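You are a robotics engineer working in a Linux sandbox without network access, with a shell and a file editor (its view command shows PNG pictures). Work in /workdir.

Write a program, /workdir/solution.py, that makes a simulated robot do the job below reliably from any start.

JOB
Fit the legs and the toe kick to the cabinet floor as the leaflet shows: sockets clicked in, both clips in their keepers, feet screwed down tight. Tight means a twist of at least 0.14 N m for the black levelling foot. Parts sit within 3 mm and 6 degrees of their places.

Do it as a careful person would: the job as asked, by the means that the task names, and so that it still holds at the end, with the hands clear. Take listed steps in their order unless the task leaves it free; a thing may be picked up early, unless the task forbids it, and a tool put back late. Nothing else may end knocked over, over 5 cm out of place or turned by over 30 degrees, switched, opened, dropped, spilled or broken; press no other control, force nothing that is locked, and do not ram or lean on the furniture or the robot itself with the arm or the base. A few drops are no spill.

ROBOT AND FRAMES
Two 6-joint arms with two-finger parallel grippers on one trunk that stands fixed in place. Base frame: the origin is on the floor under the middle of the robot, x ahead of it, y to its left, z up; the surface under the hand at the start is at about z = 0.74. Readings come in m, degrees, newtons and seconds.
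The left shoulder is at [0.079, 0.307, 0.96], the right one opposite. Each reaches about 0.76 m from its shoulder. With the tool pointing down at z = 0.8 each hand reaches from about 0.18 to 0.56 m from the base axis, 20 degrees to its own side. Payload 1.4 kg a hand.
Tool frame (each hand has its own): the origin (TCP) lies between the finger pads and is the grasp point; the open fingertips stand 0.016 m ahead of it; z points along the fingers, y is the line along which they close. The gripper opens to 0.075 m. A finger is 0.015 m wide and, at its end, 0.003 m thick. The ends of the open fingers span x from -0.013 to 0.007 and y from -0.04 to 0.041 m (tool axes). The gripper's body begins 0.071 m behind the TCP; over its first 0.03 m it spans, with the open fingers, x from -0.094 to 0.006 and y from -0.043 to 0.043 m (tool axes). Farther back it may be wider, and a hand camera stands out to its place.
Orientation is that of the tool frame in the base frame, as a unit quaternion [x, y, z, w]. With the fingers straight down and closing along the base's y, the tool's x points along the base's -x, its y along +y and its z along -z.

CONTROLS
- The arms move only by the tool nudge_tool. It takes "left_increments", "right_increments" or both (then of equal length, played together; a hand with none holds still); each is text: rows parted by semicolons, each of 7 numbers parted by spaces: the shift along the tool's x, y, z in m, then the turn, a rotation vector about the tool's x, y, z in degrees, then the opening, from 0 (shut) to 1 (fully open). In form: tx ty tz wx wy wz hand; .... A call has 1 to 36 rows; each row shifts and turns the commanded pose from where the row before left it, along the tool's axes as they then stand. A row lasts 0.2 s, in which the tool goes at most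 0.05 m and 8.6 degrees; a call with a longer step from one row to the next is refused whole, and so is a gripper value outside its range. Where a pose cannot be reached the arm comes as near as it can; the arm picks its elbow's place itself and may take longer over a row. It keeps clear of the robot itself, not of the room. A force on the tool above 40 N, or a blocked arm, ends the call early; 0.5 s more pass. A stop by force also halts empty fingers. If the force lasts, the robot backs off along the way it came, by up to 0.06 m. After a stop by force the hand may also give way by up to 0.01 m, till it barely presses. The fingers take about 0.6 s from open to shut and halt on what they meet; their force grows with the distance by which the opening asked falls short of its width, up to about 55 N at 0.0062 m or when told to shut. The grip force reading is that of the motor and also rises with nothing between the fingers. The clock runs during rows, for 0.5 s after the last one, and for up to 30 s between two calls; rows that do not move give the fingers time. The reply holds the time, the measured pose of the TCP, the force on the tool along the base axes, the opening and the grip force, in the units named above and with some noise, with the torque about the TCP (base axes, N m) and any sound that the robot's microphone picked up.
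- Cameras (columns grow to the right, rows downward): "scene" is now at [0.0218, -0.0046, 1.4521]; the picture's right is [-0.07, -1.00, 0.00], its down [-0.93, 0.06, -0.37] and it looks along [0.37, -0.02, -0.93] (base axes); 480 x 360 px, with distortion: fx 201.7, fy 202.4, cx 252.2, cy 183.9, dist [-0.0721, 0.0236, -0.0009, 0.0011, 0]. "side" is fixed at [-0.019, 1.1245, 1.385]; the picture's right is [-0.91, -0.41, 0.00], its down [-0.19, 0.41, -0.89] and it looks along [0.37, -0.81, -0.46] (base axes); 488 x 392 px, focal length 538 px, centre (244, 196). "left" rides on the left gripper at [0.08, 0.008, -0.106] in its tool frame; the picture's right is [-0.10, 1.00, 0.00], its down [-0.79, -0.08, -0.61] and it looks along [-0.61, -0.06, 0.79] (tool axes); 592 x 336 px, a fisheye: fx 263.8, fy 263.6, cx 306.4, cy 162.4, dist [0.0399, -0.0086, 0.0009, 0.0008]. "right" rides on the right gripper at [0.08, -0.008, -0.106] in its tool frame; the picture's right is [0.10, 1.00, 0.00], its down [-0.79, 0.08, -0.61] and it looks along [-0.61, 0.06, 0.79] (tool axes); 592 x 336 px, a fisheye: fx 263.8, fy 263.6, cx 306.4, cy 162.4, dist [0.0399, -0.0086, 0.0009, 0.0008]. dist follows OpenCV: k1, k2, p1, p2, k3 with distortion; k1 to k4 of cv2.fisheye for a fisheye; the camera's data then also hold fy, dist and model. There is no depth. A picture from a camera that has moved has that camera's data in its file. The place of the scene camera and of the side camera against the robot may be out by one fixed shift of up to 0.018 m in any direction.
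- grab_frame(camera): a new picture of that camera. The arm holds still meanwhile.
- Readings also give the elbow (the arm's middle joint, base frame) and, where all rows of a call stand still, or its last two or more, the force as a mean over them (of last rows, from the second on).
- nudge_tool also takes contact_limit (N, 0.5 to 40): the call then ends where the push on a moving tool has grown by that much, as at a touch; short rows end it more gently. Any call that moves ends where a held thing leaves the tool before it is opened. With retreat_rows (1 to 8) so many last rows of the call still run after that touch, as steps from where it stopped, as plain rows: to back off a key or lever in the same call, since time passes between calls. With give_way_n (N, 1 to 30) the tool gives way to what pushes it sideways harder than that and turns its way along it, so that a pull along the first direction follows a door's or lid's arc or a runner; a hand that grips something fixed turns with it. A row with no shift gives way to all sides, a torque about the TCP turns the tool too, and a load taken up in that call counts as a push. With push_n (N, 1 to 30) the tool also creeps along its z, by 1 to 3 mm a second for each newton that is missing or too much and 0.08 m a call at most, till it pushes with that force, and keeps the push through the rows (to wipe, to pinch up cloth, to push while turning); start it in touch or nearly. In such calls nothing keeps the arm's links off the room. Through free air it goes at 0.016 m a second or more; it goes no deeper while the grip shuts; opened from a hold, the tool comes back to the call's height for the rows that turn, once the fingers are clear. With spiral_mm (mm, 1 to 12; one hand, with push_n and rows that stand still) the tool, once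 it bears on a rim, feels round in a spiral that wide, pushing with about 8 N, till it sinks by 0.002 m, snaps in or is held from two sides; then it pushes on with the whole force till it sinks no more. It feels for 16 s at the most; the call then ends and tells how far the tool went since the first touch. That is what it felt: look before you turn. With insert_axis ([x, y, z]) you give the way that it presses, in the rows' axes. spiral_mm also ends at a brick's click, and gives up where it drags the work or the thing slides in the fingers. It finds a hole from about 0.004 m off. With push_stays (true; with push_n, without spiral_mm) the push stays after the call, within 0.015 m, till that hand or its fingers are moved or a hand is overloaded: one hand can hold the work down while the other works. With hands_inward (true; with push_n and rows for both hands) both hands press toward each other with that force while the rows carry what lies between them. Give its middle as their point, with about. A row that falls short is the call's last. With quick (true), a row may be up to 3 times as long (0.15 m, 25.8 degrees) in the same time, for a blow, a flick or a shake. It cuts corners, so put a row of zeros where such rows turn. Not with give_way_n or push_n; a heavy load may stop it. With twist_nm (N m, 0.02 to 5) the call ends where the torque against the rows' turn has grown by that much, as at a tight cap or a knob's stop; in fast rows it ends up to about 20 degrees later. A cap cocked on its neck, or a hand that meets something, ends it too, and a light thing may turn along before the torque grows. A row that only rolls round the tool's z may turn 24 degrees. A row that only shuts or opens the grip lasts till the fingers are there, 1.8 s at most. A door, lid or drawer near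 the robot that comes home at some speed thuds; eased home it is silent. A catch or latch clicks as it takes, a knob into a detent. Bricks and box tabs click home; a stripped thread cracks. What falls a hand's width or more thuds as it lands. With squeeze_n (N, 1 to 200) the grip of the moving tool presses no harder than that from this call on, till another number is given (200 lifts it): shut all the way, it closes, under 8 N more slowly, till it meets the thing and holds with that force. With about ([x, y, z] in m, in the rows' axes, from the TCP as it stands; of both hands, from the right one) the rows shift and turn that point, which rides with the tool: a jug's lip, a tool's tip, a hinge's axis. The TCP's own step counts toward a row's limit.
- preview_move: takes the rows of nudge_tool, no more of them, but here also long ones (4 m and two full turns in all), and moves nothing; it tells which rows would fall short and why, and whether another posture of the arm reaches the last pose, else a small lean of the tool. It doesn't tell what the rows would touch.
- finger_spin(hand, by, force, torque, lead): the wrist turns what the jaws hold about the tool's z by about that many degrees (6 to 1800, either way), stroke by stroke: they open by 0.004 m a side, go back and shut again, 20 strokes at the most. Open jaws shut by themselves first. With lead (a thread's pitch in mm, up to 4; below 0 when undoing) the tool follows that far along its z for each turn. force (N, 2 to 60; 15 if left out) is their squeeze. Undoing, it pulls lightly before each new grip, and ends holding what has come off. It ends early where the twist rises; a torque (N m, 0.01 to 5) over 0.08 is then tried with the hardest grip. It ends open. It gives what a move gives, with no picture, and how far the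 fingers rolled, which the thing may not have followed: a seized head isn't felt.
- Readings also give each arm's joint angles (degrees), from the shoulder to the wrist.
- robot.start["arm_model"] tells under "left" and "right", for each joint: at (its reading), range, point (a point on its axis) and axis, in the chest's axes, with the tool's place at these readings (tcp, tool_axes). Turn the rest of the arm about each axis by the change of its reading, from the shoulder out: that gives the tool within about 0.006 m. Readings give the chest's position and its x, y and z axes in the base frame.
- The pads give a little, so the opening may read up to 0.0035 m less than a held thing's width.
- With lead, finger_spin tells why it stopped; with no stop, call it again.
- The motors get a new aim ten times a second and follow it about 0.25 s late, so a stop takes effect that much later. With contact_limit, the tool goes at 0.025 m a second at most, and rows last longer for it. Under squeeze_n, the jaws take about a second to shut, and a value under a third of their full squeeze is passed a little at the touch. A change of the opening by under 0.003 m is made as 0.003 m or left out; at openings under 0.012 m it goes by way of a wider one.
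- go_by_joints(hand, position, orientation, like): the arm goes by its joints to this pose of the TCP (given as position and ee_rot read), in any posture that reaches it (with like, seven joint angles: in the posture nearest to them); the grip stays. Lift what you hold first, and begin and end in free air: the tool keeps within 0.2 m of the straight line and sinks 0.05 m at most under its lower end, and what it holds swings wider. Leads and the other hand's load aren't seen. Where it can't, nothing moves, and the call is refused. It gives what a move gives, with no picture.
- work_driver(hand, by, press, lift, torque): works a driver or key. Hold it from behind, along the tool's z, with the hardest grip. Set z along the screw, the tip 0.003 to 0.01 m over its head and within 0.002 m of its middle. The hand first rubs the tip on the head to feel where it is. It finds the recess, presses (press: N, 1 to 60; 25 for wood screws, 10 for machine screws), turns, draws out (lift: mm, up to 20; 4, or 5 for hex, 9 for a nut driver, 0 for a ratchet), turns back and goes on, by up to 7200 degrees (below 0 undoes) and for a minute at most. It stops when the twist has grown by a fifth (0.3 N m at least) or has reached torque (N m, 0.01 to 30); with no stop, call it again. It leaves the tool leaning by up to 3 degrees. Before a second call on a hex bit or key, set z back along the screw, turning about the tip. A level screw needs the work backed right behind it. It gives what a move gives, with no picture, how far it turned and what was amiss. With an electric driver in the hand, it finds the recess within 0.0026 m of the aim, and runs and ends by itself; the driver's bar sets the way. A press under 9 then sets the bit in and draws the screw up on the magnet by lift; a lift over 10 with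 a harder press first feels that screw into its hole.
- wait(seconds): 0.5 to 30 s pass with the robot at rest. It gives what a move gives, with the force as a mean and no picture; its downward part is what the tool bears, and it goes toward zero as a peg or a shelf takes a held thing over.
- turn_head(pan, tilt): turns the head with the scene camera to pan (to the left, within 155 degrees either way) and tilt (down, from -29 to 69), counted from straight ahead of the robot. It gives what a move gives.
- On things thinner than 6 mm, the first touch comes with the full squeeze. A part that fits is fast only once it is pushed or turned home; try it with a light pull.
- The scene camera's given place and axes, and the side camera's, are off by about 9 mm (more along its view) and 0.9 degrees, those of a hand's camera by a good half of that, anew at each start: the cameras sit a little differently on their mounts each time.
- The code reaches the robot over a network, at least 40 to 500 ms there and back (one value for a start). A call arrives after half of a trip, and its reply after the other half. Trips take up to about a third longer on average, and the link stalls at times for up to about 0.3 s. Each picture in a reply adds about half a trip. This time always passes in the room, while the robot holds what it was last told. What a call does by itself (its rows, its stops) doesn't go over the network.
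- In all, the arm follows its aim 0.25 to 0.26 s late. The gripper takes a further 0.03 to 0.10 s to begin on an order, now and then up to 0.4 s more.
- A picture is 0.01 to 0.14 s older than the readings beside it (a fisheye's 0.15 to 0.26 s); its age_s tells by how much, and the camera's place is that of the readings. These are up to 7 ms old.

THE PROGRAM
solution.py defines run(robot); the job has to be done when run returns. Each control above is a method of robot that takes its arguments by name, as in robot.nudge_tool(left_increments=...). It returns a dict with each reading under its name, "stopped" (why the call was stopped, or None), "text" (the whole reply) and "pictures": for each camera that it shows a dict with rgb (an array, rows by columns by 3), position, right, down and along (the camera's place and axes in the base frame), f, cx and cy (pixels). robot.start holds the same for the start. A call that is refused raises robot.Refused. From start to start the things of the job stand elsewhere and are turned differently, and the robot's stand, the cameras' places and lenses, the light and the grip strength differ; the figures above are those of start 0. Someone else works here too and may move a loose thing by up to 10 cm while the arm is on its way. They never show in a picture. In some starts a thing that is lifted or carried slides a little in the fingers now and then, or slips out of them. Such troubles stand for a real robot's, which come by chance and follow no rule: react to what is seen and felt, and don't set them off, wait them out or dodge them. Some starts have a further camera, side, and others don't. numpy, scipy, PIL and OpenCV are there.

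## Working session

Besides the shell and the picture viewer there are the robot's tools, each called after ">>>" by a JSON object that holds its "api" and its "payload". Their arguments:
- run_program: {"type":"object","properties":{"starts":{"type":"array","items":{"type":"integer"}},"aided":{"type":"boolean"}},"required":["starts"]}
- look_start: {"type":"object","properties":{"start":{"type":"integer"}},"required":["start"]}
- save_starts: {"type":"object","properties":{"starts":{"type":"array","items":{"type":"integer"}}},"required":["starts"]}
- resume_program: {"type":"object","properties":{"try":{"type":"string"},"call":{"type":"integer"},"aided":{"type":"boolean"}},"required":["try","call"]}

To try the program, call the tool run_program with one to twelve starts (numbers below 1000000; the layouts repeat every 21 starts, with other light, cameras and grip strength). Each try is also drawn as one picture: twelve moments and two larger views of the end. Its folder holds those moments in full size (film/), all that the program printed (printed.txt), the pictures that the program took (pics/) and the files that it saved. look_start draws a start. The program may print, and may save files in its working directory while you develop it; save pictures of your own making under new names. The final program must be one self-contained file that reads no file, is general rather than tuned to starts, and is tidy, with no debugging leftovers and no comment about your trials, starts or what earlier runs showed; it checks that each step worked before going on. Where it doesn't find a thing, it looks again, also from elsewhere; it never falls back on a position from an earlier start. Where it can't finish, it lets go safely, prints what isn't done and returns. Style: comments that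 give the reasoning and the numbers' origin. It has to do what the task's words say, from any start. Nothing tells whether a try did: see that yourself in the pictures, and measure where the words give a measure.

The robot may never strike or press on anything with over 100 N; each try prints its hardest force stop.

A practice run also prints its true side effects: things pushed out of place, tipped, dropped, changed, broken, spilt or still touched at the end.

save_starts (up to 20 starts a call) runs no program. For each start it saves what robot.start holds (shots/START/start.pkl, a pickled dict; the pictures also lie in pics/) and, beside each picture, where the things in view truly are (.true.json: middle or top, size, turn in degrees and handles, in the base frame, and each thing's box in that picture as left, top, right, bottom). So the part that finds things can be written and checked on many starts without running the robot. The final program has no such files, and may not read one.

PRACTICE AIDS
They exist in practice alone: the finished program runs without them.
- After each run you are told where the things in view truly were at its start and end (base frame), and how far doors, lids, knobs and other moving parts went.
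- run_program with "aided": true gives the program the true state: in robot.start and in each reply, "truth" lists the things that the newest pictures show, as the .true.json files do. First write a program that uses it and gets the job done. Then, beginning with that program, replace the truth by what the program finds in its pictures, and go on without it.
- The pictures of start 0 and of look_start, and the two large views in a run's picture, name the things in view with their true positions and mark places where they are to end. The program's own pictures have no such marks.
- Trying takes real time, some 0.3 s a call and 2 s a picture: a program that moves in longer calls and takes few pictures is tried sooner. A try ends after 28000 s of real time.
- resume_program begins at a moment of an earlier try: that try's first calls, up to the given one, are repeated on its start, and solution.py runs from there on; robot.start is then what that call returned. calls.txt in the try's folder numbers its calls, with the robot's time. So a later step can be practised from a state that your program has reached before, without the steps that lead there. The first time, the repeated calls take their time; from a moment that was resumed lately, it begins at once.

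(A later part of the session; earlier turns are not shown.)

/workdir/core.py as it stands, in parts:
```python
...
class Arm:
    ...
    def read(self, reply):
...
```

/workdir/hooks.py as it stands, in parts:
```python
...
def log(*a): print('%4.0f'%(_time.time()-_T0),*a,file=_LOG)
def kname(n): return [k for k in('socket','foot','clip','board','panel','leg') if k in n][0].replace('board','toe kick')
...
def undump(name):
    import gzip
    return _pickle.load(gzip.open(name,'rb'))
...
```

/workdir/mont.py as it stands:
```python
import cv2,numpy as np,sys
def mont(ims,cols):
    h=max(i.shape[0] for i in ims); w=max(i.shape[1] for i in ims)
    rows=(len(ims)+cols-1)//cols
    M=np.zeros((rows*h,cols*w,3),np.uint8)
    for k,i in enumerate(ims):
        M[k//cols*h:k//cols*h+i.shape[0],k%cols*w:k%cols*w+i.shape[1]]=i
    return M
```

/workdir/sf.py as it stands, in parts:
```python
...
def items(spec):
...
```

```bash
cd /workdir && cat src/p8_plan.py
```

```text
# ---------------------------------------------------------------------------------- planning

HOVER = 0.05
# By how much the fingers stand wider than the part as they come and go.
GAPE = 0.014
# The cost of keeping none, one, ... all of the clearances from the things around.
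CROWDING = np.array([np.inf, 5, 1.6, 0.6, 0.2, 0])
# What has to be free around a panel that is moved.
PANEL_ROOM = Shape([box((-200, 200), (-135, 135), (0, 99), BLACK)], DARK)


class Access:
    """For a part at a pose: what each grasp (columns) costs each arm (rows), and its tool pose."""

    def __init__(self, arms, kind, pose, obstacles, lift=HOVER, bias=Arm.shyness):
        self.pose, self.widths = pose, kind.widths
        tools = pose @ kind.alike[:, None] @ kind.grasps
        lean = 180 - tilt(tools)
        costs = np.full((len(arms),) + lean.shape, np.inf)
        for cost, arm in zip(costs, arms):
            near = np.nonzero(lean < 62)
            q = arm.joints_at(tools[near])
            room = np.minimum(joint_room(q), joint_room(arm.joints_at(shift(lift * UP) @ tools[near])))
            # The wrist is soft, so a leaning tool presses badly; at the end of a range it
            # cannot correct its place.
            value = (lean[near] / 30) ** 2 + 6 / np.maximum(room, 1) + (q[:, 5] / 200) ** 2
            for width in np.unique(kind.widths):
                k = np.flatnonzero((room > 2) & (kind.widths[near[1]] == width))
                chosen = near[0][k], near[1][k]
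                cost[chosen] = value[k] + CROWDING[arm.clearance(tools[chosen], width + GAPE, obstacles)]
            cost += bias(arm, tools)
        self.costs = costs.min(1)
        self.tools = tools[costs.argmin(1), np.arange(len(kind.grasps))]


class Move:
    """One pick and place: the tool's poses at both ends, and where the part is to be."""

    def __init__(self, arms, thing, start, target, costs):
        self.index = np.unravel_index(costs.argmin(), costs.shape)
        self.thing, self.arm, self.cost = thing, arms[self.index[0]], costs[self.index]
        self.pick, self.place, self.target = start.tools[self.index], target.tools[self.index], target.pose
        self.width, self.final = start.widths[self.index[1]], False
        # Fingers that go down beside the board come along their own line, to keep clear of it.
        self.way_up = -self.pick[:3, 2] / -self.pick[2, 2] if thing.kind is BOARDS else UP
        self.top = carry(start.pose, thing.kind.points)[:, 2].max() - carry(self.pick, FINGER_POINTS)[:, 2].min()
        self.hover = self.raised(max(HOVER, self.top + 0.02))

    def raised(self, height):
        return shift(height * self.way_up) @ self.pick


class Drag(Move):
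    """A way to bring nearer a part that no grasp reaches. The fingertips nip its near end and
    lift it a little or, with no width between them, hook into it and draw it along."""

    def __init__(self, arm, thing, pick, width, cost, obstacles):
        self.arm, self.thing, self.pick, self.width, self.final = arm, thing, pick, width, False
        points, tip = carry(thing.pose, thing.kind.points), carry(pick, FINGERTIP)
        self.way_up, self.top, lift = UP, points[:, 2].max() - tip[2], 0.025 * (width > 0)
        self.hover = shift(0.035 * UP) @ pick @ shift(-0.03 * UP)
        inward = (shoulder(arm.side) - tip) * [1, 1, 0]
        ways = carry(rot(2, np.arange(-60, 61, 15)), np.outer(np.arange(0.01, 0.145, 0.01), unit(inward)))
        gains = norm(inward) - norm(inward - ways)
        if not width:
            # A hook that goes sideways slips out.
            gains *= unit(ways) @ unit(pick[:3, 2] * [1, 1, 0]) < -0.7

        def room(height):
            shifts = shift(ways.reshape(-1, 3) + height * UP)
            hand = arm.clearance(shifts @ pick, width, obstacles) * (joint_room(arm.joints_at(shifts @ pick)) > 0.5)
            return np.minimum(obstacles.level(carry(shifts, points), -0.006), hand).reshape(gains.shape)

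        gains /= 1 + CROWDING[np.minimum.accumulate(room(lift), 1)] / 4 + CROWDING[room(0)] / 2
        i, k = np.unravel_index(gains.argmax(), gains.shape)
        self.way = ways[i, k]
        self.track = shift([0 * UP, lift * UP, *(ways[i, :k + 1] + lift * UP), self.way]) @ pick
        self.cost = 30 + cost - 60 * gains.max() if gains.max() > 0.015 else np.inf


def nipped(tool, points):
    """The tool's pose centred on the points that lie between its fingers, their width, and the
    risk that they slip out: the contacts should face each other, with nothing wider just beyond."""
    x, y, z = 1000 * carry(inverse(tool), points).T
    sections = np.array(FINGER_SECTIONS)[::-1]
    back, front = (np.interp(z, sections[:, 0], sections[:, k]) for k in (1, 2))
    held, beyond = ((z < 13.5 + more) & (x > back - more) & (x < front + more) for more in (-1, 5))
    if held.sum() < 6 or not 15 < np.ptp(y[held]) < 55:
        return tool, 0, np.inf
    low, high = y[held].min(), y[held].max()
    one, other = (np.c_[x, z][held & (np.abs(y - side) < 1)] for side in (low, high))
    skew = cKDTree(one).query(other)[0].min() / (high - low)
    flare, depth = np.ptp(y[beyond]) - (high - low), 13.5 - z[held].min()
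    risk = 8 * skew + flare + 12 / depth if skew < 0.35 and flare < 3.5 else np.inf
    return tool @ shift(mm(0, (low + high) / 2, 0)), (high - low) / 1000, risk


class Planner(Survey):
    # Poses through which the panel is about to be moved.
    panel_track = ()
    # The move that is being prepared, and what it costs to give it up.
    intent = None

    def seats(self, kind):
        """Poses of the fitted parts in the panel's frame."""
        if kind is BOARDS:
            return [shift(mm(0, -99.8, 0))]
        height = {SOCKETS: 0, LEGS: 6, CLIPS: 22, FEET: 84 - 14.6}[kind]
        return [shift(mm(x, y, height)) for x, y in SOCKET_PLACES[-kind.count:]]

    def spots(self, thing, heights):
        """Free, level places where a part can be put down to be taken in another way: upright or,
        as the hand may not be able to right it in one go, overturned no farther than it is."""
        kind, found = thing.kind, []
        rests = [R for R, _ in kind.poses(15 if kind is BOARDS else 45)
                 if not 1 < tilt(R) < 85 and tilt(R) < tilt(thing.pose) + 15]
        floor = np.where(self.mat, heights, 9).astype(np.float32)
        for seat in self.seats(SOCKETS):
            stamp(floor, Shape([box((-50, 50), (-40, 40), (0, 99), BLACK)], DARK), self.panel @ seat)
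        stamp(floor, BOARD, self.panel @ self.seats(BOARDS)[0])
        for pose in self.panel_track:
            stamp(floor, PANEL_ROOM, pose)
        points = grid((200, 640), (-480, 480), (0, 0), 20)
        for R in rests:
            outline, taken = carry(R, kind.points)[::3], []
            around = np.vstack([outline + step for step in grid((-14, 14), (-14, 14), (0, 0), 14)])
            under = floor[cells(points[:, None] + around)]
            # The middle of the table first, as both hands reach it.
            for k in sorted(np.flatnonzero(np.ptp(under, axis=1) < 0.002),
                            key=lambda k: norm(points[k] - [0.38, 0, 0])):
                if under[k].max() < self.support(points[k]) + 0.002 and len(taken) < 14 \
                        and all(norm(points[k] - p) > 0.085 for p in taken):
                    taken.append(points[k])
                    found.append(shift(points[k] + self.support(points[k]) * UP) @ R)
        return found

    def heights_when_fitted(self, thing):
        """The heights around a loose part by the time at which it will be wanted."""
        heights = self.heights([thing])
        for kind in LEAFLET_ORDER[:LEAFLET_ORDER.index(thing.kind) + 1]:
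            for seat in self.seats(kind) if kind is not BOARDS or thing.kind is not BOARDS else ():
                stamp(heights, kind.shape, self.panel @ seat)
        return heights

    def access(self, thing, heights=None):
        """The grasps of a loose part where it lies."""
        obstacles = Obstacles(self.heights([thing]) if heights is None else heights)
        return Access(self.arms.values(), thing.kind, thing.pose, obstacles, bias=self.reluctance)

    def reluctance(self, arm, tools):
        """A hand on its way to a part keeps to its plan unless another is far better."""
        if self.intent is None:
            return arm.shyness(tools)
        move, loyalty = self.intent
        change = 10 * norm((tools - move.pick)[..., :3, 3]) + norm((tools - move.pick)[..., :3, :3]).max(-1)
        return arm.shyness(tools) + loyalty * np.minimum(change + (arm is not move.arm), 1)

    def plan_aside(self, thing):
        """The cheapest move of a part, loose or held, to some free spot near it."""
        arm, heights = thing.holder, self.heights([thing])
        arms = [arm] if arm else list(self.arms.values())
        kind = thing.kind.held_as(thing.X, arm.load_width) if arm else thing.kind
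        start, obstacles, moves = None if arm else self.access(thing), Obstacles(self.heights_when_fitted(thing)), []
        # The long board may have no other room than that from which it was taken.
        for X in self.spots(thing, heights) + ([arm.load_from] if arm and thing.kind is BOARDS else []):
            stage = Access(arms, kind, X, obstacles)
            effort = 5 * norm(X[:3, 3] - thing.middle) + (norm(stage.tools - arm.pose).max(-1) if arm else start.costs)
            moves.append(Move(arms, thing, start or stage, stage, stage.costs + kind.costs + effort))
        return self.cheapest(moves, [] if arm else [thing], f"there is no way to put the {kind.name} aside")

    def lies_on(self, thing, kind, seat):
        """Whether a thing lies on a part's seat (base frame) or within a finger's breadth of it."""
        points = carry(thing.pose, thing.kind.points)
        points = points[points[:, 2] > self.panel[2, 3] + 0.005]
        return cKDTree(carry(seat, kind.points)[:, :2]).query(points[:, :2])[0].min(initial=1) < 0.015

    def goal(self, kind, seat, heights):
        """The grasps at a seat, and what each costs for the fitting itself."""
        goal = Access(self.arms.values(), kind, seat, Obstacles(heights), kind.stroke + 0.025)
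        # Beyond 30 degrees of lean the wrist gives way so much under a push that parts jam.
        return goal, (2 * goal.costs + np.maximum(150 - tilt(goal.tools), 0) / 2 + kind.blindness
                      + np.where(kind.costs > 1, np.inf, kind.costs))

    def panel_way(self):
        """The shift of the panel, if any is needed, that brings the toe kick's place within reach."""
        def cost(nearer):
            return self.goal(BOARDS, shift([-nearer, 0, 0]) @ self.panel @ self.seats(BOARDS)[0], self.fixed)[1].min()

        def rubbing(way):
            track = carry(shift(np.outer((0.3, 0.6, 1), way)) @ self.panel, grid((-195, 195), (-120, 120), (0, 0), 5))
            return (self.fixed[cells(track)] > TABLE + 0.005).sum() + 500 * abs(way[1])

        # These costs stand for some 25 and 15 degrees of lean. The soft arms pull 12 mm short.
        if cost(0) < 4.5:
            return None
        nearer = 0.012 + next((d for d in np.arange(0.01, 0.13, 0.01) if cost(d) < 3.3), 0.13)
        return min((np.array([-nearer, y, 0]) for y in np.arange(-0.03, 0.031, 0.005)), key=rubbing)

    def plan(self, kind, seat):
        """The first move of the cheapest way to bring one of the loose parts to its seat."""
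        arms = list(self.arms.values())
        # A part of this kind that lies on the seat has to be the one, or it would be in the way.
        things = [thing for thing in self.loose(kind) if self.lies_on(thing, kind, seat)] or self.loose(kind)
        if not things:
            raise Trouble(f"no {kind.name} is to be found")
        goal, to_go = self.goal(kind, seat, self.heights(things if len(things) == 1 else ()))
        if not np.isfinite(to_go).any():
            raise Trouble(f"no hand reaches the seat of the {kind.name}")
        starts, moves = {}, []
        for thing in things:
            start = starts[thing] = self.access(thing)
            moves.append(Move(arms, thing, start, goal, start.costs + to_go))
            moves[-1].final = True
        if moves and min(move.cost for move in moves) < to_go.min() + 5:
            return min(moves, key=lambda move: move.cost)

        # Putting a part down on the way costs 4; three times is the most that is planned for.
        for thing, start in starts.items():
            if not np.isfinite(start.costs).any():
                continue
            heights = self.heights([thing])
            obstacles = Obstacles(heights)
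            stages = [Access(arms, kind, X, obstacles) for X in self.spots(thing, heights)]
            onward = to_go
            for _ in range(3):
                values = [stage.costs + kind.costs + 4 + (stage.costs + onward).min() for stage in stages]
                onward = np.min([to_go, *values], 0)
            moves += [Move(arms, thing, start, stage, start.costs + value) for stage, value in zip(stages, values)]
            if min(move.cost for move in moves) < to_go.min() + 10:
                break
        return self.cheapest(moves, things, f"no {kind.name} can be taken")

    def cheapest(self, moves, things, complaint):
        """The cheapest of the moves or, if none can be made, of the ways to drag one of the things."""
        best = min(moves, key=lambda move: move.cost, default=None)
        if best is None or np.isinf(best.cost):
            best = min((d for thing in things for d in self.drags(thing)), key=lambda d: d.cost, default=None)
        if best is None or np.isinf(best.cost):
            raise Trouble(complaint)
        return best

    def drags(self, thing):
        """The most promising ways to drag a small part that lies far out."""
        arm = min(self.arms.values(), key=lambda arm: norm(thing.middle - shoulder(arm.side)))
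        x, y, _ = thing.middle - shoulder(arm.side)
        if np.hypot(x, y) < 0.6 or thing.kind is BOARDS:
            return []
        points = carry(thing.pose, np.vstack([run[0] for solid in thing.kind.shape.solids
                                              for run in solid.edges(UP, 0.0015)]))
        floor, holds, obstacles = points[:, 2].min(), [], Obstacles(self.heights([thing]))
        for heading, lean in itertools.product(np.degrees(np.arctan2(y, x)) + np.arange(-24, 25, 8), range(32, 69, 3)):
            # A nip that fails shoots the part farther out, so a hole is the better hold.
            # On its side the hand reaches 2 cm farther.
            if thing.kind is SOCKETS and tilt(thing.pose) < 45 or thing.kind is CLIPS and abs(thing.pose[2, 2]) > 0.9:
                # In a ring the tip stays short of the middle, as the finger lies on the near rim.
                hole = carry(thing.pose, mm(0, 0, 22)) - 0.008 * UP if thing.kind is SOCKETS else \
                    carry(shift([*thing.pose[:2, 3], floor]) @ rot(2, heading), mm(-4, 0, 11))
                holds += [(tool, 0, lean / 6) for tool in
                          hand_pose(hole, heading, lean) @ rot(2, [90, -90]) @ shift(mm(2, 0, 0) - FINGERTIP)]
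                continue
            for roll, height in itertools.product(range(-60, 61, 15), np.arange(0.008, 0.033, 0.004)):
                tips = carry(shift([*thing.middle[:2], floor + height]) @ rot(2, heading), grid((8, -34), (0, 0), (0, 0), 2))
                tools = hand_pose(tips, heading, lean) @ rot(2, roll) @ shift(-FINGERTIP)
                # As far in as the arm reaches.
                holds += [nipped(tool, points) for tool in tools[joint_room(arm.joints_at(tools)) > 1][:1]]
        rated = []
        for tool, width, risk in holds:
            room = joint_room(arm.joints_at(tool)) if np.isfinite(risk) else 0
            if room > 0.5:
                risk += 2 / room + CROWDING[arm.clearance(tool[None], width + GAPE, obstacles)[0]]
                rated += [(tool, width, risk + self.reluctance(arm, tool))] * bool(np.isfinite(risk))
        return [Drag(arm, thing, *hold, obstacles) for hold in sorted(rated, key=lambda hold: hold[2])[:12]]
```

```bash
cd /workdir && cat src/p6_arm.py; grep -h "left the tool" runs/*/log.txt -l | tr '\n' ' '
```

```text
# -------------------------------------------------------------------------------------- arms

# N m per radian, from the joints' deflection under known loads.
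STIFFNESS = np.array([330, 330, 370, 13.5, 13, 8])


class Arm:
    """One arm. Aim is the pose last commanded and read_pose the one that the motors tell;
    pose is where the tool truly is, as far as the calibration knows."""

    def __init__(self, name, scene):
        self.name, self.side, self.scene = name, SIDES[name], scene
        self.read(scene.robot.start)
        self.aim, self.opening, self.lead = self.read_pose, FULL_OPENING, np.zeros(6)
        self.mount = inverse(self.read_pose) @ camera_pose(scene.robot.start["pictures"][name])
        self.load_width, self.load_as_taken, self.load_from, self.mishaps = 0, LEVEL, LEVEL, []

    def read(self, reply):
        def value(key):
            return np.array(reply[f"{self.name}_{key}"], float)

        self.read_pose = shift(value("position"))
        self.read_pose[:3, :3] = Rotation.from_quat(value("ee_rot")).as_matrix()
        q, s = value("joint angles"), self.side
        self.joints = np.array([-s * q[0], q[1], q[3], q[4], s * (q[5] - 90), s * q[6]])
        self.width, self.force = float(value("gripper_width")), value("force")
        self.torque = value("ft_torque")

    @property
    def pose(self):
        return self.scene.calibration.correction(self.name, self.joints) @ self.read_pose

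    def joints_at(self, M):
        """The joint readings at which the tool truly is at M."""
        calibration = self.scene.calibration
        return joints_for(self.side, inverse(calibration.base(self.name)) @ M) - calibration.offsets(self.name)

    def pose_at(self, q):
        calibration = self.scene.calibration
        return calibration.base(self.name) @ tool_at(self.side, q + calibration.offsets(self.name))

    def call(self, control, **arguments):
        reply = getattr(self.scene.robot, control)(**arguments)
        for arm in self.scene.arms.values():
            arm.read(reply)
        self.scene.snapped |= "snap" in reply["text"]
        return reply

    def send(self, aims, opening=None, rest=0, **options):
        """Command these poses in turn, then some rows of rest. The reply's "short" tells
        whether the call ended early."""
        self.opening = self.opening if opening is None else min(opening, FULL_OPENING)
        poses = [self.aim]
        for aim in aims:
            distance, angle = gap(poses[-1], aim)
            # A row may go 0.05 m and 8.6 degrees.
            poses += between(poses[-1], aim, 1 + int(max(distance / 0.04, angle / 8)))
        poses += poses[-1:] * rest
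        steps, self.aim = [untwist(inverse(A) @ B) for A, B in zip(poses, poses[1:])], poses[-1]
        for k in range(0, len(steps), 36):
            rows = "; ".join("%.5f %.5f %.5f %.3f %.3f %.3f %.4f"
                             % (*d[:3], *np.degrees(d[3:]), self.opening / FULL_OPENING)
                             for d in steps[k:k + 36])
            reply = self.call("nudge_tool", **{self.name + "_increments": rows}, **options)
            reply["short"] = bool(reply["stopped"]) or "out of reach" in reply["text"]
            if reply["short"]:
                self.aim = self.aim_after(reply, poses[k:])
                break
        thing = self.load
        if thing and not self.opening and (self.width < self.load_width - 0.008 or "left the tool" in reply["text"]):
            self.scene.things.remove(thing)
            self.scene.last_loss = self.pose[:3, 3]
            raise Trouble(f"the {thing.kind.name} slipped out of the fingers")
        return reply

    def aim_after(self, reply, poses):
        """Where a call that ended early has left the command. A stop sets it to the measured pose.
        A row that falls short leaves it at the nearest pose within reach, which is not the
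        measured one while the hand presses on something."""
        short = re.search(r"row (\d+):.*?short by ([\d.]+) m and ([\d.]+) degrees", reply["text"])
        if reply["stopped"] or not short:
            return self.read_pose
        asked = poses[int(short[1])]
        d = untwist(inverse(asked) @ self.read_pose).reshape(2, 3)
        most = np.minimum(norm(d), [float(short[2]), np.radians(float(short[3]))])
        return asked @ twist((unit(d) * most[:, None]).ravel())

    def as_read(self, M):
        return inverse(self.scene.calibration.correction(self.name, self.joints_at(M))) @ M

    def follow(self, poses, opening=None, rest=1):
        """Go through true poses in free air."""
        reply = self.send([self.as_read(M) for M in poses], opening, rest)
        if reply["short"]:
            raise Trouble(f"the {self.name} arm was stopped on its way: {reply['stopped'] or 'out of reach'}")

    def off(self, goal, point):
        """What is missing to a goal: the shift of a point of the tool, and the turn (base axes)."""
        pose = self.pose
        return np.r_[carry(goal, point) - carry(pose, point), untwist(goal @ inverse(pose))[3:]]

    def height_over(self, goal, point):
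        """Under a push the links bend, unseen by the motors, by a millimetre for each 4 N."""
        return max(self.force[2] - 3, 0) / 4000 - self.off(goal, point)[2]

    def come_again(self, motion, point):
        """Move the aim, backing off by more than every joint's friction and coming again the
        same way, so that the friction is the same each time. False at the end of the reach."""
        centre = carry(self.aim, point)
        aim = shift(centre) @ twist(motion) @ shift(-centre) @ self.aim
        away = tool_at(self.side, joints_for(self.side, shift(0.007 * UP) @ aim) + [0.5, 0, 0, 0, -1.4, 1.5])
        reply = self.send([away, away, *between(away, aim, 2)], rest=1)
        # Friction alone reads as up to some 15 N.
        if reply["stopped"] or norm(self.force) > 26:
            self.send([shift(0.015 * UP) @ self.read_pose], rest=1)
            raise Trouble(f"the {self.name} hand has met something")
        return not reply["short"]

    def settle(self, goal, point=PAD, within=0.001, degrees=1.0, tries=6):
        """Friction leaves the tool millimetres from its aim: move the aim until it is there.
        What is left after two tries is partly chance, and is made up for only by half."""
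        for k in range(tries):
            off = self.off(goal, point)
            if norm(off[:2]) < within and abs(off[2]) < 0.0015 and np.degrees(norm(off[3:])) < degrees:
                return
            if not self.come_again(off if k < 2 else off / 2, point):
                return

    def anchor(self, pose):
        """Note how far the aim has to lead, against friction and weight, to be at this true pose."""
        self.lead = joints_for(self.side, self.aim) - self.joints_at(pose)

    def bent(self, pose, point, force, torque=(0, 0, 0)):
        """The aim at which the soft joints, held at a true pose, exert a force at a point of the
        tool and a torque (base axes)."""
        q = self.joints_at(pose)
        bend = jacobian(self.side, q, point).T @ np.r_[force, torque] / STIFFNESS
        return tool_at(self.side, q + self.lead + np.degrees(bend))

    def work(self, point, moves, opening=None, rest=1, **options):
        """Go through true poses, each with the loads that the tool is to exert there."""
        return self.send([self.bent(pose, point, *loads) for pose, *loads in moves], opening, rest, **options)

    def shyness(self, tools):
        """What has gone wrong once is likely to go wrong again if it is done the same way."""
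        return sum(2 * (norm((tools - M)[..., :3, 3]) < 0.08) * (norm((tools - M)[..., :3, :3]).max(-1) < 0.35)
                   for M in self.mishaps)

    # -- finding a way

    @property
    def load(self):
        return next((thing for thing in self.scene.things if thing.holder is self), None)

    def points(self, opening):
        """Points of the hand and of what it holds, in the tool frame."""
        if self.load is None:
            return hand_points(opening, self.side)
        return np.vstack([hand_points(self.width, self.side), carry(self.load.X, self.load.kind.points)])

    def clearance(self, tools, opening, obstacles):
        """The level of clearance that the empty hand has at each of these poses."""
        hand = hand_points(opening, self.side)
        # The robot keeps clear of its platform by its own readings, not by the truth.
        x, _, z = carry(tool_at(self.side, self.joints_at(tools)), hand).T
        edge, _, top = PLATFORM.points.max(0)
        # The housing stands far out from the tool's line, where an error of the wrist counts most.
        margins = 0.001 + 0.008 * (hand[:, 0] < -0.08)
        return obstacles.level(carry(tools, hand), margins) * ~((x < edge + 0.001) & (z < top)).any(0)

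    def route(self, goal, opening):
        """A way up and out of the present pose, across by the joints, and down to the goal."""
        obstacles = Obstacles(self.scene.heights())
        points = np.vstack([self.points(opening), self.points(self.opening)])

        def ways_out(M):
            outward = unit((M[:3, 3] - shoulder(self.side)) * [1, 1, 0])
            for up, out in itertools.product((0, 0.025, 0.05, 0.08, 0.12, 0.17, 0.23),
                                             (0, -0.04, -0.09, -0.15, 0.04, 0.09)):
                way = np.array(between(M, shift(up * UP + out * outward) @ M, 6 if up or out else 1))
                q = self.joints_at(way)
                # Straight up nothing can be in the way.
                if joint_room(q).min() > min(1, joint_room(self.joints_at(M)) - 0.01) and (
                        not out or obstacles.level(carry(way, points), 0.004).min() >= 2):
                    yield up + 1.5 * abs(out), list(way), q[-1]

        pairs = sorted(itertools.product(ways_out(self.pose), list(ways_out(goal))),
                       key=lambda pair: pair[0][0] + pair[1][0])
        # Where the wrist's range lets the tool rise no farther, the shoulder can swing it higher.
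        for (margin, level), swing in itertools.product(((0.025, 5), (0.012, 3)), (0, 14, 28)):
            for (_, up, first), (_, down, last) in pairs:
                stops = [first, *(q - [0, swing, 0, 0, 0, 0] for q in (first, last)), last]
                legs = [self.pose_at(np.linspace(a, b, 2 + int(np.abs(b - a).max() / 2)))
                        for a, b in zip(stops, stops[1:])]
                if all(obstacles.level(carry(leg, points), margin).min() >= level
                       for leg in (legs[1][[0, -1]], legs[1][::4], np.vstack(legs))):
                    return thinned([self.pose, *up, *np.vstack(legs), *down[::-1], goal])
        raise Trouble(f"no free way for the {self.name} hand")

    def travel(self, goal, opening=None):
        """Go to a pose in free air; the other arm gets out of the way first."""
        for other in self.scene.arms.values():
            if other is not self and gap(goal, self.home)[0] > 0.01:
                other.park()
        opening = self.opening if opening is None else opening
        self.follow(self.route(goal, opening), opening, rest=2)

    @property
    def home(self):
        """Beside the robot, out of the head camera's view of the table."""
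        return hand_pose((0.16, 0.52 * self.side, 1.0), 60 * self.side, 0)

    @property
    def parked(self):
        return gap(self.pose, self.home)[0] < 0.04

    def park(self):
        if not self.parked:
            self.travel(self.home)
            # Here the arm rests within 5 mm of its command; more means that the aim is out of step.
            if gap(self.aim, self.read_pose)[0] > 0.007 or gap(self.aim, self.read_pose)[1] > 3:
                self.aim = self.read_pose

    def view_points(self, point, distance, obstacles):
        """Poses at which the tool points at a place from a distance, with their costs and rolls.
        That puts the place into the half of the picture that the fingers leave free."""
        headings, pitches, nearer = (a.ravel() for a in np.meshgrid(
            np.arange(-180, 180, 15), np.arange(-20, 61, 10), (0, 0.05, 0.1, 0.16)))
        poses = hand_pose(point, headings, pitches) @ shift(np.outer(distance + nearer, -UP))
        q = self.joints_at(poses)
        cost = (pitches / 40) ** 2 + 12 * nearer + np.abs(q[:, 4]) / 60 + np.abs(q[:, 5]) / 200
        fit = np.flatnonzero(joint_room(q) > 6)
        fit = fit[obstacles.level(carry(poses[fit], self.points(FULL_OPENING)), 0.03) == 5]
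        return poses[fit], cost[fit], q[fit, 5]


def thinned(poses):
    """As few of the poses as keep the steps within a row's length; corners stay."""
    kept = [poses[0]]
    for before, pose, after in zip(poses, poses[1:], poses[2:]):
        distance, angle = gap(kept[-1], after)
        so_far, on = pose[:3, 3] - kept[-1][:3, 3], after[:3, 3] - pose[:3, 3]
        if distance > 0.035 or angle > 7.5 or (min(norm(so_far), norm(on)) > 0.001
                                               and unit(so_far) @ unit(on) < 0.8):
            kept.append(pose)
    return kept[1:] + [poses[-1]]
runs/029_start8/log.txt runs/039_start37/log.txt runs/047_start107/log.txt runs/048_start112/log.txt runs/048_start113/log.txt runs/054_start124/log.txt runs/061_start161/log.txt runs/062_start161/log.txt runs/064_start161/log.txt runs/068_start173/log.txt 
```

```bash
cd /workdir && for r in 068_start182 068_start170 068_start171 068_start188 068_start172; do echo == $r; grep -E -B7 'TROUBLE' runs/$r/log.txt | sed 's/  */ /g; s/\[ /[/g; s/ \]/]/g' | grep -v -E 'settle|learn|CHECK' | cut -c1-170; done
```

```text
== 068_start182
 864 see True q0.83 s0.82 n85 c0.93 [-0.7 -0.8 2.] [-0.1 0.6 -0.4] clip [1 -2 2] y-0 t2/0 d0.26
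 864 >> measure 106 True q0.83 [-2.9 2. 2.5] [0.6 1.5 -0.6] TRUE [0.1 1. 0.] y-0 t0
 866 picture 107 right call 741
 867 see True q0.72 s0.72 n83 c0.92 [-0.8 -1.1 0.7] [0. 0.3 -0.7] clip [2 -3 3] y-1 t2/0 d0.26
 867 >> measure 107 True q0.72 [-3.7 1. 3.2] [0.6 1.7 -1.3] TRUE [0.1 1. 0.] y-0 t0
 867 !! TROUBLE the clip is not in its place call 741 pic 107 attempt step check
== 068_start170
 500 see True q0.88 s0.88 n90 c0.88 [0.9 -0.8 1.7] [-0.2 -0.7 0.4] clip [0 5 2] y1 t2/0 d0.26
 500 >> measure 69 True q0.88 [4.3 1.5 2.7] [0.7 -1.4 0.7] TRUE [0.9 0.3 0.] y-0 t0
 502 picture 70 left call 408
 502 see True q0.83 s0.82 n97 c0.85 [0.6 -1.2 0.5] [0.2 -0.5 0.1] clip [1 6 3] y1 t2/0 d0.26
 502 >> measure 70 True q0.83 [4.9 0.3 3.2] [0.9 -1.9 0.8] TRUE [0.9 0.3 0.] y-0 t0
 502 !! TROUBLE the clip is not in its place call 408 pic 70 attempt step check
--
 624 >> work 511 [-0.3 0.5 12.2] [-0. 0.1 1.] F [-1.3 0.2 -0.4] T [-0.05, -0.04, -0.07] w40.8
 626 >> work 512 [2.8 1.2 6.9] [-0.1 -1.3 -1.8] F [-2.9 -0.9 19.] T [0.4, -1.11, 0.15] w40.8
 627 >> work 513 [1.4 0.4 11.2] [-0.1 -0.8 -2.] F [-2. 0. -1.1] T [-0.01, -0.02, 0.02] w40.8
 629 >> work 514 [-0.1 0.7 6.7] [-0.1 0. 2.] F [-5. 1.1 20.1] T [-0.49, -1.15, -0.2] w40.8
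 630 >> work 515 [-0.4 0.8 11.6] [-0.2 -0.2 2.9] F [-1.4 0.5 -0.9] T [-0.07, -0.01, -0.03] w40.8
 632 >> work 516 [3. 1.4 7.3] [0. -1.5 -3.7] F [-4.7 -0.8 19.4] T [0.48, -1.16, 0.14] w40.8
 633 >> work 517 [2. 0.7 11.4] [-0.2 -1.3 -4.1] F [-0.9 0.9 -1.4] T [0.04, -0.04, 0.05] w40.8
 633 !! TROUBLE the clip's tongue does not go into its keeper call 517 pic 87 attempt step fit_clip
== 068_start171
 584 see False q0.02 s0.02 n4 c0.00 [0. 0. 0.] [0. 0. 0.] clip [-19 -97 -1] y5 t0/0 d0.16
 584 see False q0.07 s0.07 n13 c0.66 [0. 0. 0.] [0. 0. 0.] socket!=clip [-131 -69 9] y41 t0/0 d0.22
 585 see False q0.13 s0.11 n20 c0.08 [0. 0. 0.] [0. 0. 0.] socket!=clip [-119 -141 11] y-60 t2/0 d0.20
 586 see False q0.02 s0.02 n4 c0.00 [0. 0. 0.] [0. 0. 0.] clip [-19 -97 -1] y5 t0/0 d0.16
 586 see False q0.07 s0.07 n14 c0.66 [0. 0. 0.] [0. 0. 0.] socket!=clip [-131 -69 9] y41 t0/0 d0.22
 587 see False q0.26 s0.25 n56 c0.28 [0. 0. 0.] [0. 0. 0.] socket!=clip [-104 -105 3] y-83 t1/0 d0.41
 587 see False q0.13 s0.13 n22 c0.08 [0. 0. 0.] [0. 0. 0.] socket!=clip [-119 -141 11] y-60 t2/0 d0.20
 587 !! TROUBLE a clip is no longer where it was call 448 pic 67 attempt step fit_clip bring approach
--
1360 >> grasped foot w46.4 call 1051
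1364 picture 128 right call 1054
1364 see True q0.81 s0.80 n66 c0.92 [2.6 5. -0.3] [13.7 -5.8 0.1] foot [0 0 2] y0 t15/0 d0.17
1364 >> watch 128 q0.81 [-0.8 2.2 46.2] [15.1 1.9 -0.3] TRUE [0.1 -1.7 44.1] y-1 t0
1364 !! TROUBLE as the foot sits in the fingers, it cannot be fitted call 1054 pic 128 attempt step fit_foot enter line_up
== 068_start188
 731 see True q0.79 s0.77 n85 c0.93 [-0.1 1.2 -2.9] [0.4 0.2 -0.5] clip [-4 -2 1] y-0 t1/0 d0.22
 731 >> measure 90 True q0.79 [3.2 2.5 1.6] [0.7 -1.1 -2.1] TRUE [1. 0.5 0.] y-2 t0
 733 picture 91 left call 621
 734 see True q0.89 s0.88 n92 c0.89 [0.2 -2.1 0.6] [-0.2 -0.8 0.1] clip [-2 -2 2] y0 t2/0 d0.27
 734 >> measure 91 True q0.89 [3.4 0.3 2.1] [0.5 -1.9 -2.] TRUE [1. 0.5 0.] y-2 t0
 734 !! TROUBLE the clip is not in its place call 621 pic 91 attempt step check
== 068_start172
 157 add socket [0 1 1] y-0 t1/0 d0.20
 157 add foot!=socket [2 9 3] y0 t0/0 d0.20
 158 add socket [0 1 1] y-0 t1/0 d0.20
 159 add foot!=socket [-8 -4 3] y0 t1/0 d0.20
 162 add socket [0 1 1] y-0 t0/0 d0.20
 163 add foot!=socket [-8 -4 3] y0 t1/0 d0.20
 164 !! TROUBLE a socket is no longer where it was call 76 pic 20 attempt step fit_socket bring approach
```

```bash
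cd /workdir && grep -E 'picture (1[6-9]|2[0-3]) |add |plan ' runs/068_start172/log.txt | sed 's/  */ /g; s/\[ /[/g; s/ \]/]/g' | cut -c1-150 | sed -n 14,45p; RAW=2 S=1.1 C=2 python3 rv.py 068_start172 17 18 19 20 >/dev/null
```

```text
 105 add foot [-3 -1 7] y0 t1/0 d0.29
 110 add foot [-6 -1 5] y0 t1/0 d0.29
 112 plan socket [508 -564 760] right c8.9 g8 w0.0 lean6 room11 roll98 -> lean8 room18 roll-69 [440 -60 769] STAGE 0.5s
 118 add socket [0 1 2] y-0 t0/0 d0.21
 120 add clip [0 1 2] y2 t1/0 d0.25
 121 plan socket [384 -509 759] right c11.3 g14 w0.0 lean37 room19 roll41 -> lean37 room9 roll-35 [552 50 758] final 1.0s
 124 picture 16 right call 52
 129 add socket [-1 1 1] y-0 t0/0 d0.18
 130 plan socket [383 -509 757] right c10.4 g14 w0.0 lean38 room19 roll40 -> lean37 room9 roll-36 [552 50 758] final 1.3s
 140 picture 17 right call 61
 143 picture 18 right call 65
 152 picture 19 right call 73
 153 plan socket [274 -210 759] right c2.0 g10 w0.0 lean8 room13 roll-56 -> lean7 room12 roll-12 [544 -210 758] final 0.0s
 155 picture 20 right call 76
 157 add socket [0 1 1] y-0 t1/0 d0.20
 157 add foot!=socket [2 9 3] y0 t0/0 d0.20
 158 add socket [0 1 1] y-0 t1/0 d0.20
 159 add foot!=socket [-8 -4 3] y0 t1/0 d0.20
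 162 add socket [0 1 1] y-0 t0/0 d0.20
 163 add foot!=socket [-8 -4 3] y0 t1/0 d0.20
 167 picture 21 scene call 78
 171 picture 22 right call 81
 172 add socket [-104 70 -1] y36 t4/0 d0.29
 173 add socket [-1 1 3] y0 t2/0 d0.28
 173 plan socket [507 -563 757] right c2.7 g11 w0.0 lean15 room9 roll-77 -> lean15 room19 roll-12 [544 -210 758] final 0.1s
 177 picture 23 right call 84
 178 add socket [0 0 2] y-0 t1/0 d0.19
 178 plan socket [510 -564 758] right c3.4 g11 w0.0 lean16 room7 roll-77 -> lean15 room19 roll-12 [544 -210 758] final 0.1s
 200 plan socket [273 -209 759] right c3.8 g10 w0.0 lean6 room14 roll-54 -> lean7 room7 roll-44 [428 54 758] final 0.0s
 204 add socket [0 2 1] y-0 t1/0 d0.20
 205 plan socket [274 -208 757] right c3.8 g10 w0.0 lean8 room13 roll-56 -> lean7 room7 roll-44 [427 54 758] final 0.0s
 231 plan socket [597 -389 758] right c8.9 g3 w0.0 lean15 room9 roll108 -> lean45 room22 roll-83 [380 -440 751] STAGE 0.4s
```

View /workdir/tmp/a.png

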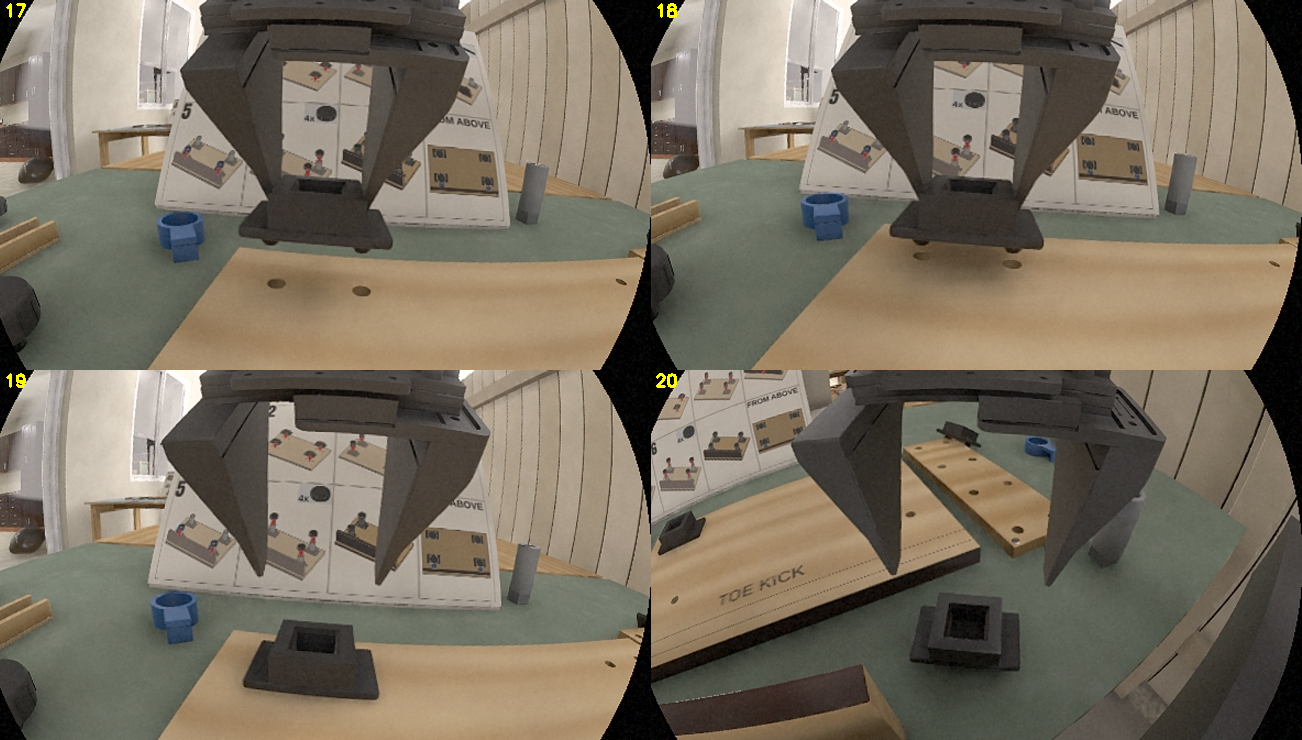

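```bash
cd /workdir && cat ed.py && cat > t70.py <<'EOF'
# loose things in odd poses in aided pictures
import glob,gzip,pickle,sys,os,numpy as np,collections
from rv import *
out=collections.defaultdict(list)
for d in sorted(glob.glob('runs/0[3-6]*')):
    L=open(d+'/log.txt').read() if os.path.exists(d+'/log.txt') else ''
    if 'TROUBLE' not in L: continue
    for f in sorted(glob.glob(d+'/v*.gz')):
        try: x=undump(f)
        except Exception as e: continue
        if x['name']=='scene': continue
        held=[t for t in x['state']['things'] if t[4] in('left','right')]
        for u in x['truth']:
            k=kname(u['name'])
            if k=='panel' or held: continue
            if u['tilt']>8: out[(d,k,u['tilt']//4*4,tuple(np.round(np.array(u['centre'])*100).astype(int)))].append(int(f[-6:-3]))
for k,v in out.items(): print(k[0][5:],k[1],k[2],[int(a) for a in k[3]],v[:12])
EOF
timeout 550 python3 t70.py | head -70
```

```text
import glob
def sub(a,b,n=1):
    fs=[f for f in glob.glob('/workdir/src/p*.py') if a in open(f).read()]
    assert len(fs)==1,(fs,a)
    s=open(fs[0]).read(); assert n==0 or s.count(a)==n,(s.count(a),a); open(fs[0],'w').write(s.replace(a,b))
def cut(a,b,new):
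    """replace from the start of a up to (not including) b"""
    fs=[f for f in glob.glob('/workdir/src/p*.py') if a in open(f).read()]
    assert len(fs)==1,(fs,a)
    s=open(fs[0]).read(); i=s.index(a); j=len(s) if b is None else s.index(b,i+1); open(fs[0],'w').write(s[:i]+new+s[j:])
031_start0 socket 28 [35, -39, 76] [2, 3, 4, 5, 6, 7, 8, 9, 10, 11, 12, 13]
031_start1 socket 28 [54, -30, 76] [2, 3, 4, 5, 6, 7, 8, 9, 10, 11, 12, 13]
031_start1 foot 8 [42, 46, 76] [2, 3, 4, 5, 6, 7, 8, 9, 10, 11, 12, 13]
031_start1 socket 28 [40, -38, 76] [13, 14, 16, 26, 29, 30]
031_start10 foot 44 [56, 37, 76] [2, 3, 4, 5, 6, 7, 8, 9, 10, 11, 12, 13]
031_start2 foot 44 [25, 51, 76] [2, 3, 4, 5, 6, 7, 8, 9, 10, 11, 12, 13]
031_start3 socket 28 [29, -22, 76] [2, 3, 4, 5, 6, 7, 8, 9, 10, 11, 12, 13]
031_start4 socket 28 [60, -39, 76] [2, 3, 4, 5, 6, 7, 8, 9, 10, 11, 12, 13]
031_start4 socket 28 [50, -56, 76] [27, 28, 29]
031_start5 foot 44 [56, 46, 76] [2, 3, 4, 5, 6, 7, 8, 9, 10, 11, 12, 13]
031_start5 socket 28 [69, -15, 76] [21]
031_start5 socket 28 [74, -37, 76] [27]
031_start7 foot 44 [53, 27, 76] [2, 3, 4, 5, 6, 7, 8, 9, 10, 11, 12, 13]
031_start9 socket 28 [34, -32, 76] [2, 3, 4, 5, 6, 7, 8, 9, 10, 11, 12, 13]
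039_start21 socket 28 [35, -39, 76] [2, 3, 4, 5, 6, 7, 8, 9, 10, 11, 12, 13]
039_start21 socket 28 [46, -59, 76] [35, 36]
039_start21 socket 28 [77, -36, 76] [42, 43, 44, 45, 47, 48, 50, 51, 52, 53, 55, 56]
039_start26 foot 44 [56, 46, 76] [2, 3, 4, 5, 6, 7, 8, 9, 10, 11, 12, 13]
039_start26 socket 28 [78, -26, 76] [47, 48]
039_start26 socket 28 [71, -27, 76] [53, 54]
039_start26 socket 28 [72, -26, 76] [55, 57]
039_start26 socket 28 [73, -26, 76] [58, 59, 60, 61, 62, 63, 64, 65]
039_start26 socket 28 [74, -25, 76] [66, 67, 68, 69, 70, 71, 72, 73, 74, 75, 76]
039_start26 socket 28 [75, -25, 76] [77, 79, 80, 81]
039_start26 socket 20 [77, -19, 76] [158, 159, 160, 161]
039_start26 socket 20 [79, -20, 76] [162, 163, 164]
039_start35 socket 28 [79, -17, 76] [33, 34, 35, 36, 37, 38]
039_start35 socket 28 [80, -17, 76] [39, 40, 41, 42, 43]
039_start35 socket 28 [81, -17, 76] [44, 45, 46, 47]
039_start35 socket 28 [81, -16, 76] [48, 50]
039_start35 socket 28 [82, -16, 76] [51, 52, 53, 54]
039_start35 socket 28 [83, -16, 76] [55, 56]
039_start37 socket 28 [34, -40, 76] [2, 3, 4, 5, 6, 7, 8, 9, 10, 11, 12, 13]
039_start37 socket 28 [51, -55, 76] [25, 26]
039_start37 socket 28 [77, -44, 76] [31, 32, 33, 34, 35, 36, 37, 38, 39, 41, 42, 43]
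039_start37 socket 28 [68, -40, 76] [52, 53, 54, 55]
039_start37 socket 28 [59, -42, 76] [56, 57]
039_start40 socket 28 [50, -41, 76] [2, 3, 4, 5, 6, 7, 8, 9, 10, 11, 12, 13]
039_start40 toe kick 88 [20, 6, 75] [34, 36, 39, 40, 43, 44, 47, 48, 51, 52, 55, 56]
041_start47 foot 44 [56, 46, 76] [2, 3, 4, 5, 6, 7, 8, 9, 10, 11, 12, 13]
041_start47 socket 28 [81, -24, 76] [15, 16, 17]
041_start47 socket 28 [81, -25, 76] [19, 20]
041_start47 socket 28 [82, -25, 76] [22, 23, 24]
041_start47 socket 28 [83, -25, 76] [26, 27, 29]
041_start56 clip 88 [79, 43, 76] [23, 24]
041_start56 clip 88 [73, 45, 76] [25, 26]
041_start56 clip 88 [64, 54, 76] [27]
041_start77 socket 28 [80, -20, 76] [18]
042_start56 socket 28 [72, -18, 76] [16]
042_start77 socket 28 [72, -18, 76] [16, 17, 18, 19, 20, 21, 23, 24, 26]
042_start77 clip 88 [79, 43, 76] [18, 19]
042_start77 clip 88 [74, 49, 76] [20, 21]
042_start77 clip 88 [78, 50, 76] [23, 24]
042_start77 clip 180 [78, 43, 75] [26]
047_start105 socket 28 [35, -39, 76] [2, 3, 4, 5, 6, 7, 8, 9, 10, 11, 12, 13]
047_start105 socket 28 [73, -34, 76] [49, 50]
047_start106 socket 28 [54, -30, 76] [2, 3, 4, 5, 6, 7, 8, 9, 10, 11, 12, 13]
047_start106 foot 8 [42, 46, 76] [2, 3, 4, 5, 6, 7, 8, 9, 10, 11, 12, 13]
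047_start106 toe kick 100 [37, 14, 1] [55, 58, 59, 60, 62, 63, 64, 65, 66, 67, 68, 69]
047_start107 foot 44 [25, 51, 76] [2, 3, 4, 5, 6, 7, 8, 9, 10, 11, 12, 13]
047_start107 leg 104 [35, -1, 79] [120, 122, 123, 124, 125, 126, 127]
047_start107 foot 104 [35, 3, 78] [120, 122, 123, 124, 125, 126, 127]
047_start110 foot 44 [56, 46, 76] [2, 3, 4, 5, 6, 7, 8, 9, 10, 11, 12, 13]
047_start110 socket 28 [34, 9, 76] [15, 16]
047_start110 clip 12 [46, 17, 80] [75, 76, 77, 79, 80, 81]
047_start119 socket 28 [72, -18, 76] [37, 38]
047_start119 toe kick 104 [62, 10, 76] [83, 84]
048_start112 foot 44 [53, 27, 76] [2, 3, 4, 5, 6, 7, 8, 9, 10, 11, 12, 13]
048_start112 foot 180 [63, -2, 76] [101, 102, 105, 106, 107, 108, 109, 110, 111, 112, 113, 114]
048_start112 foot 180 [64, -1, 76] [132, 133, 134, 136, 137, 138, 139, 141, 142, 143]
```

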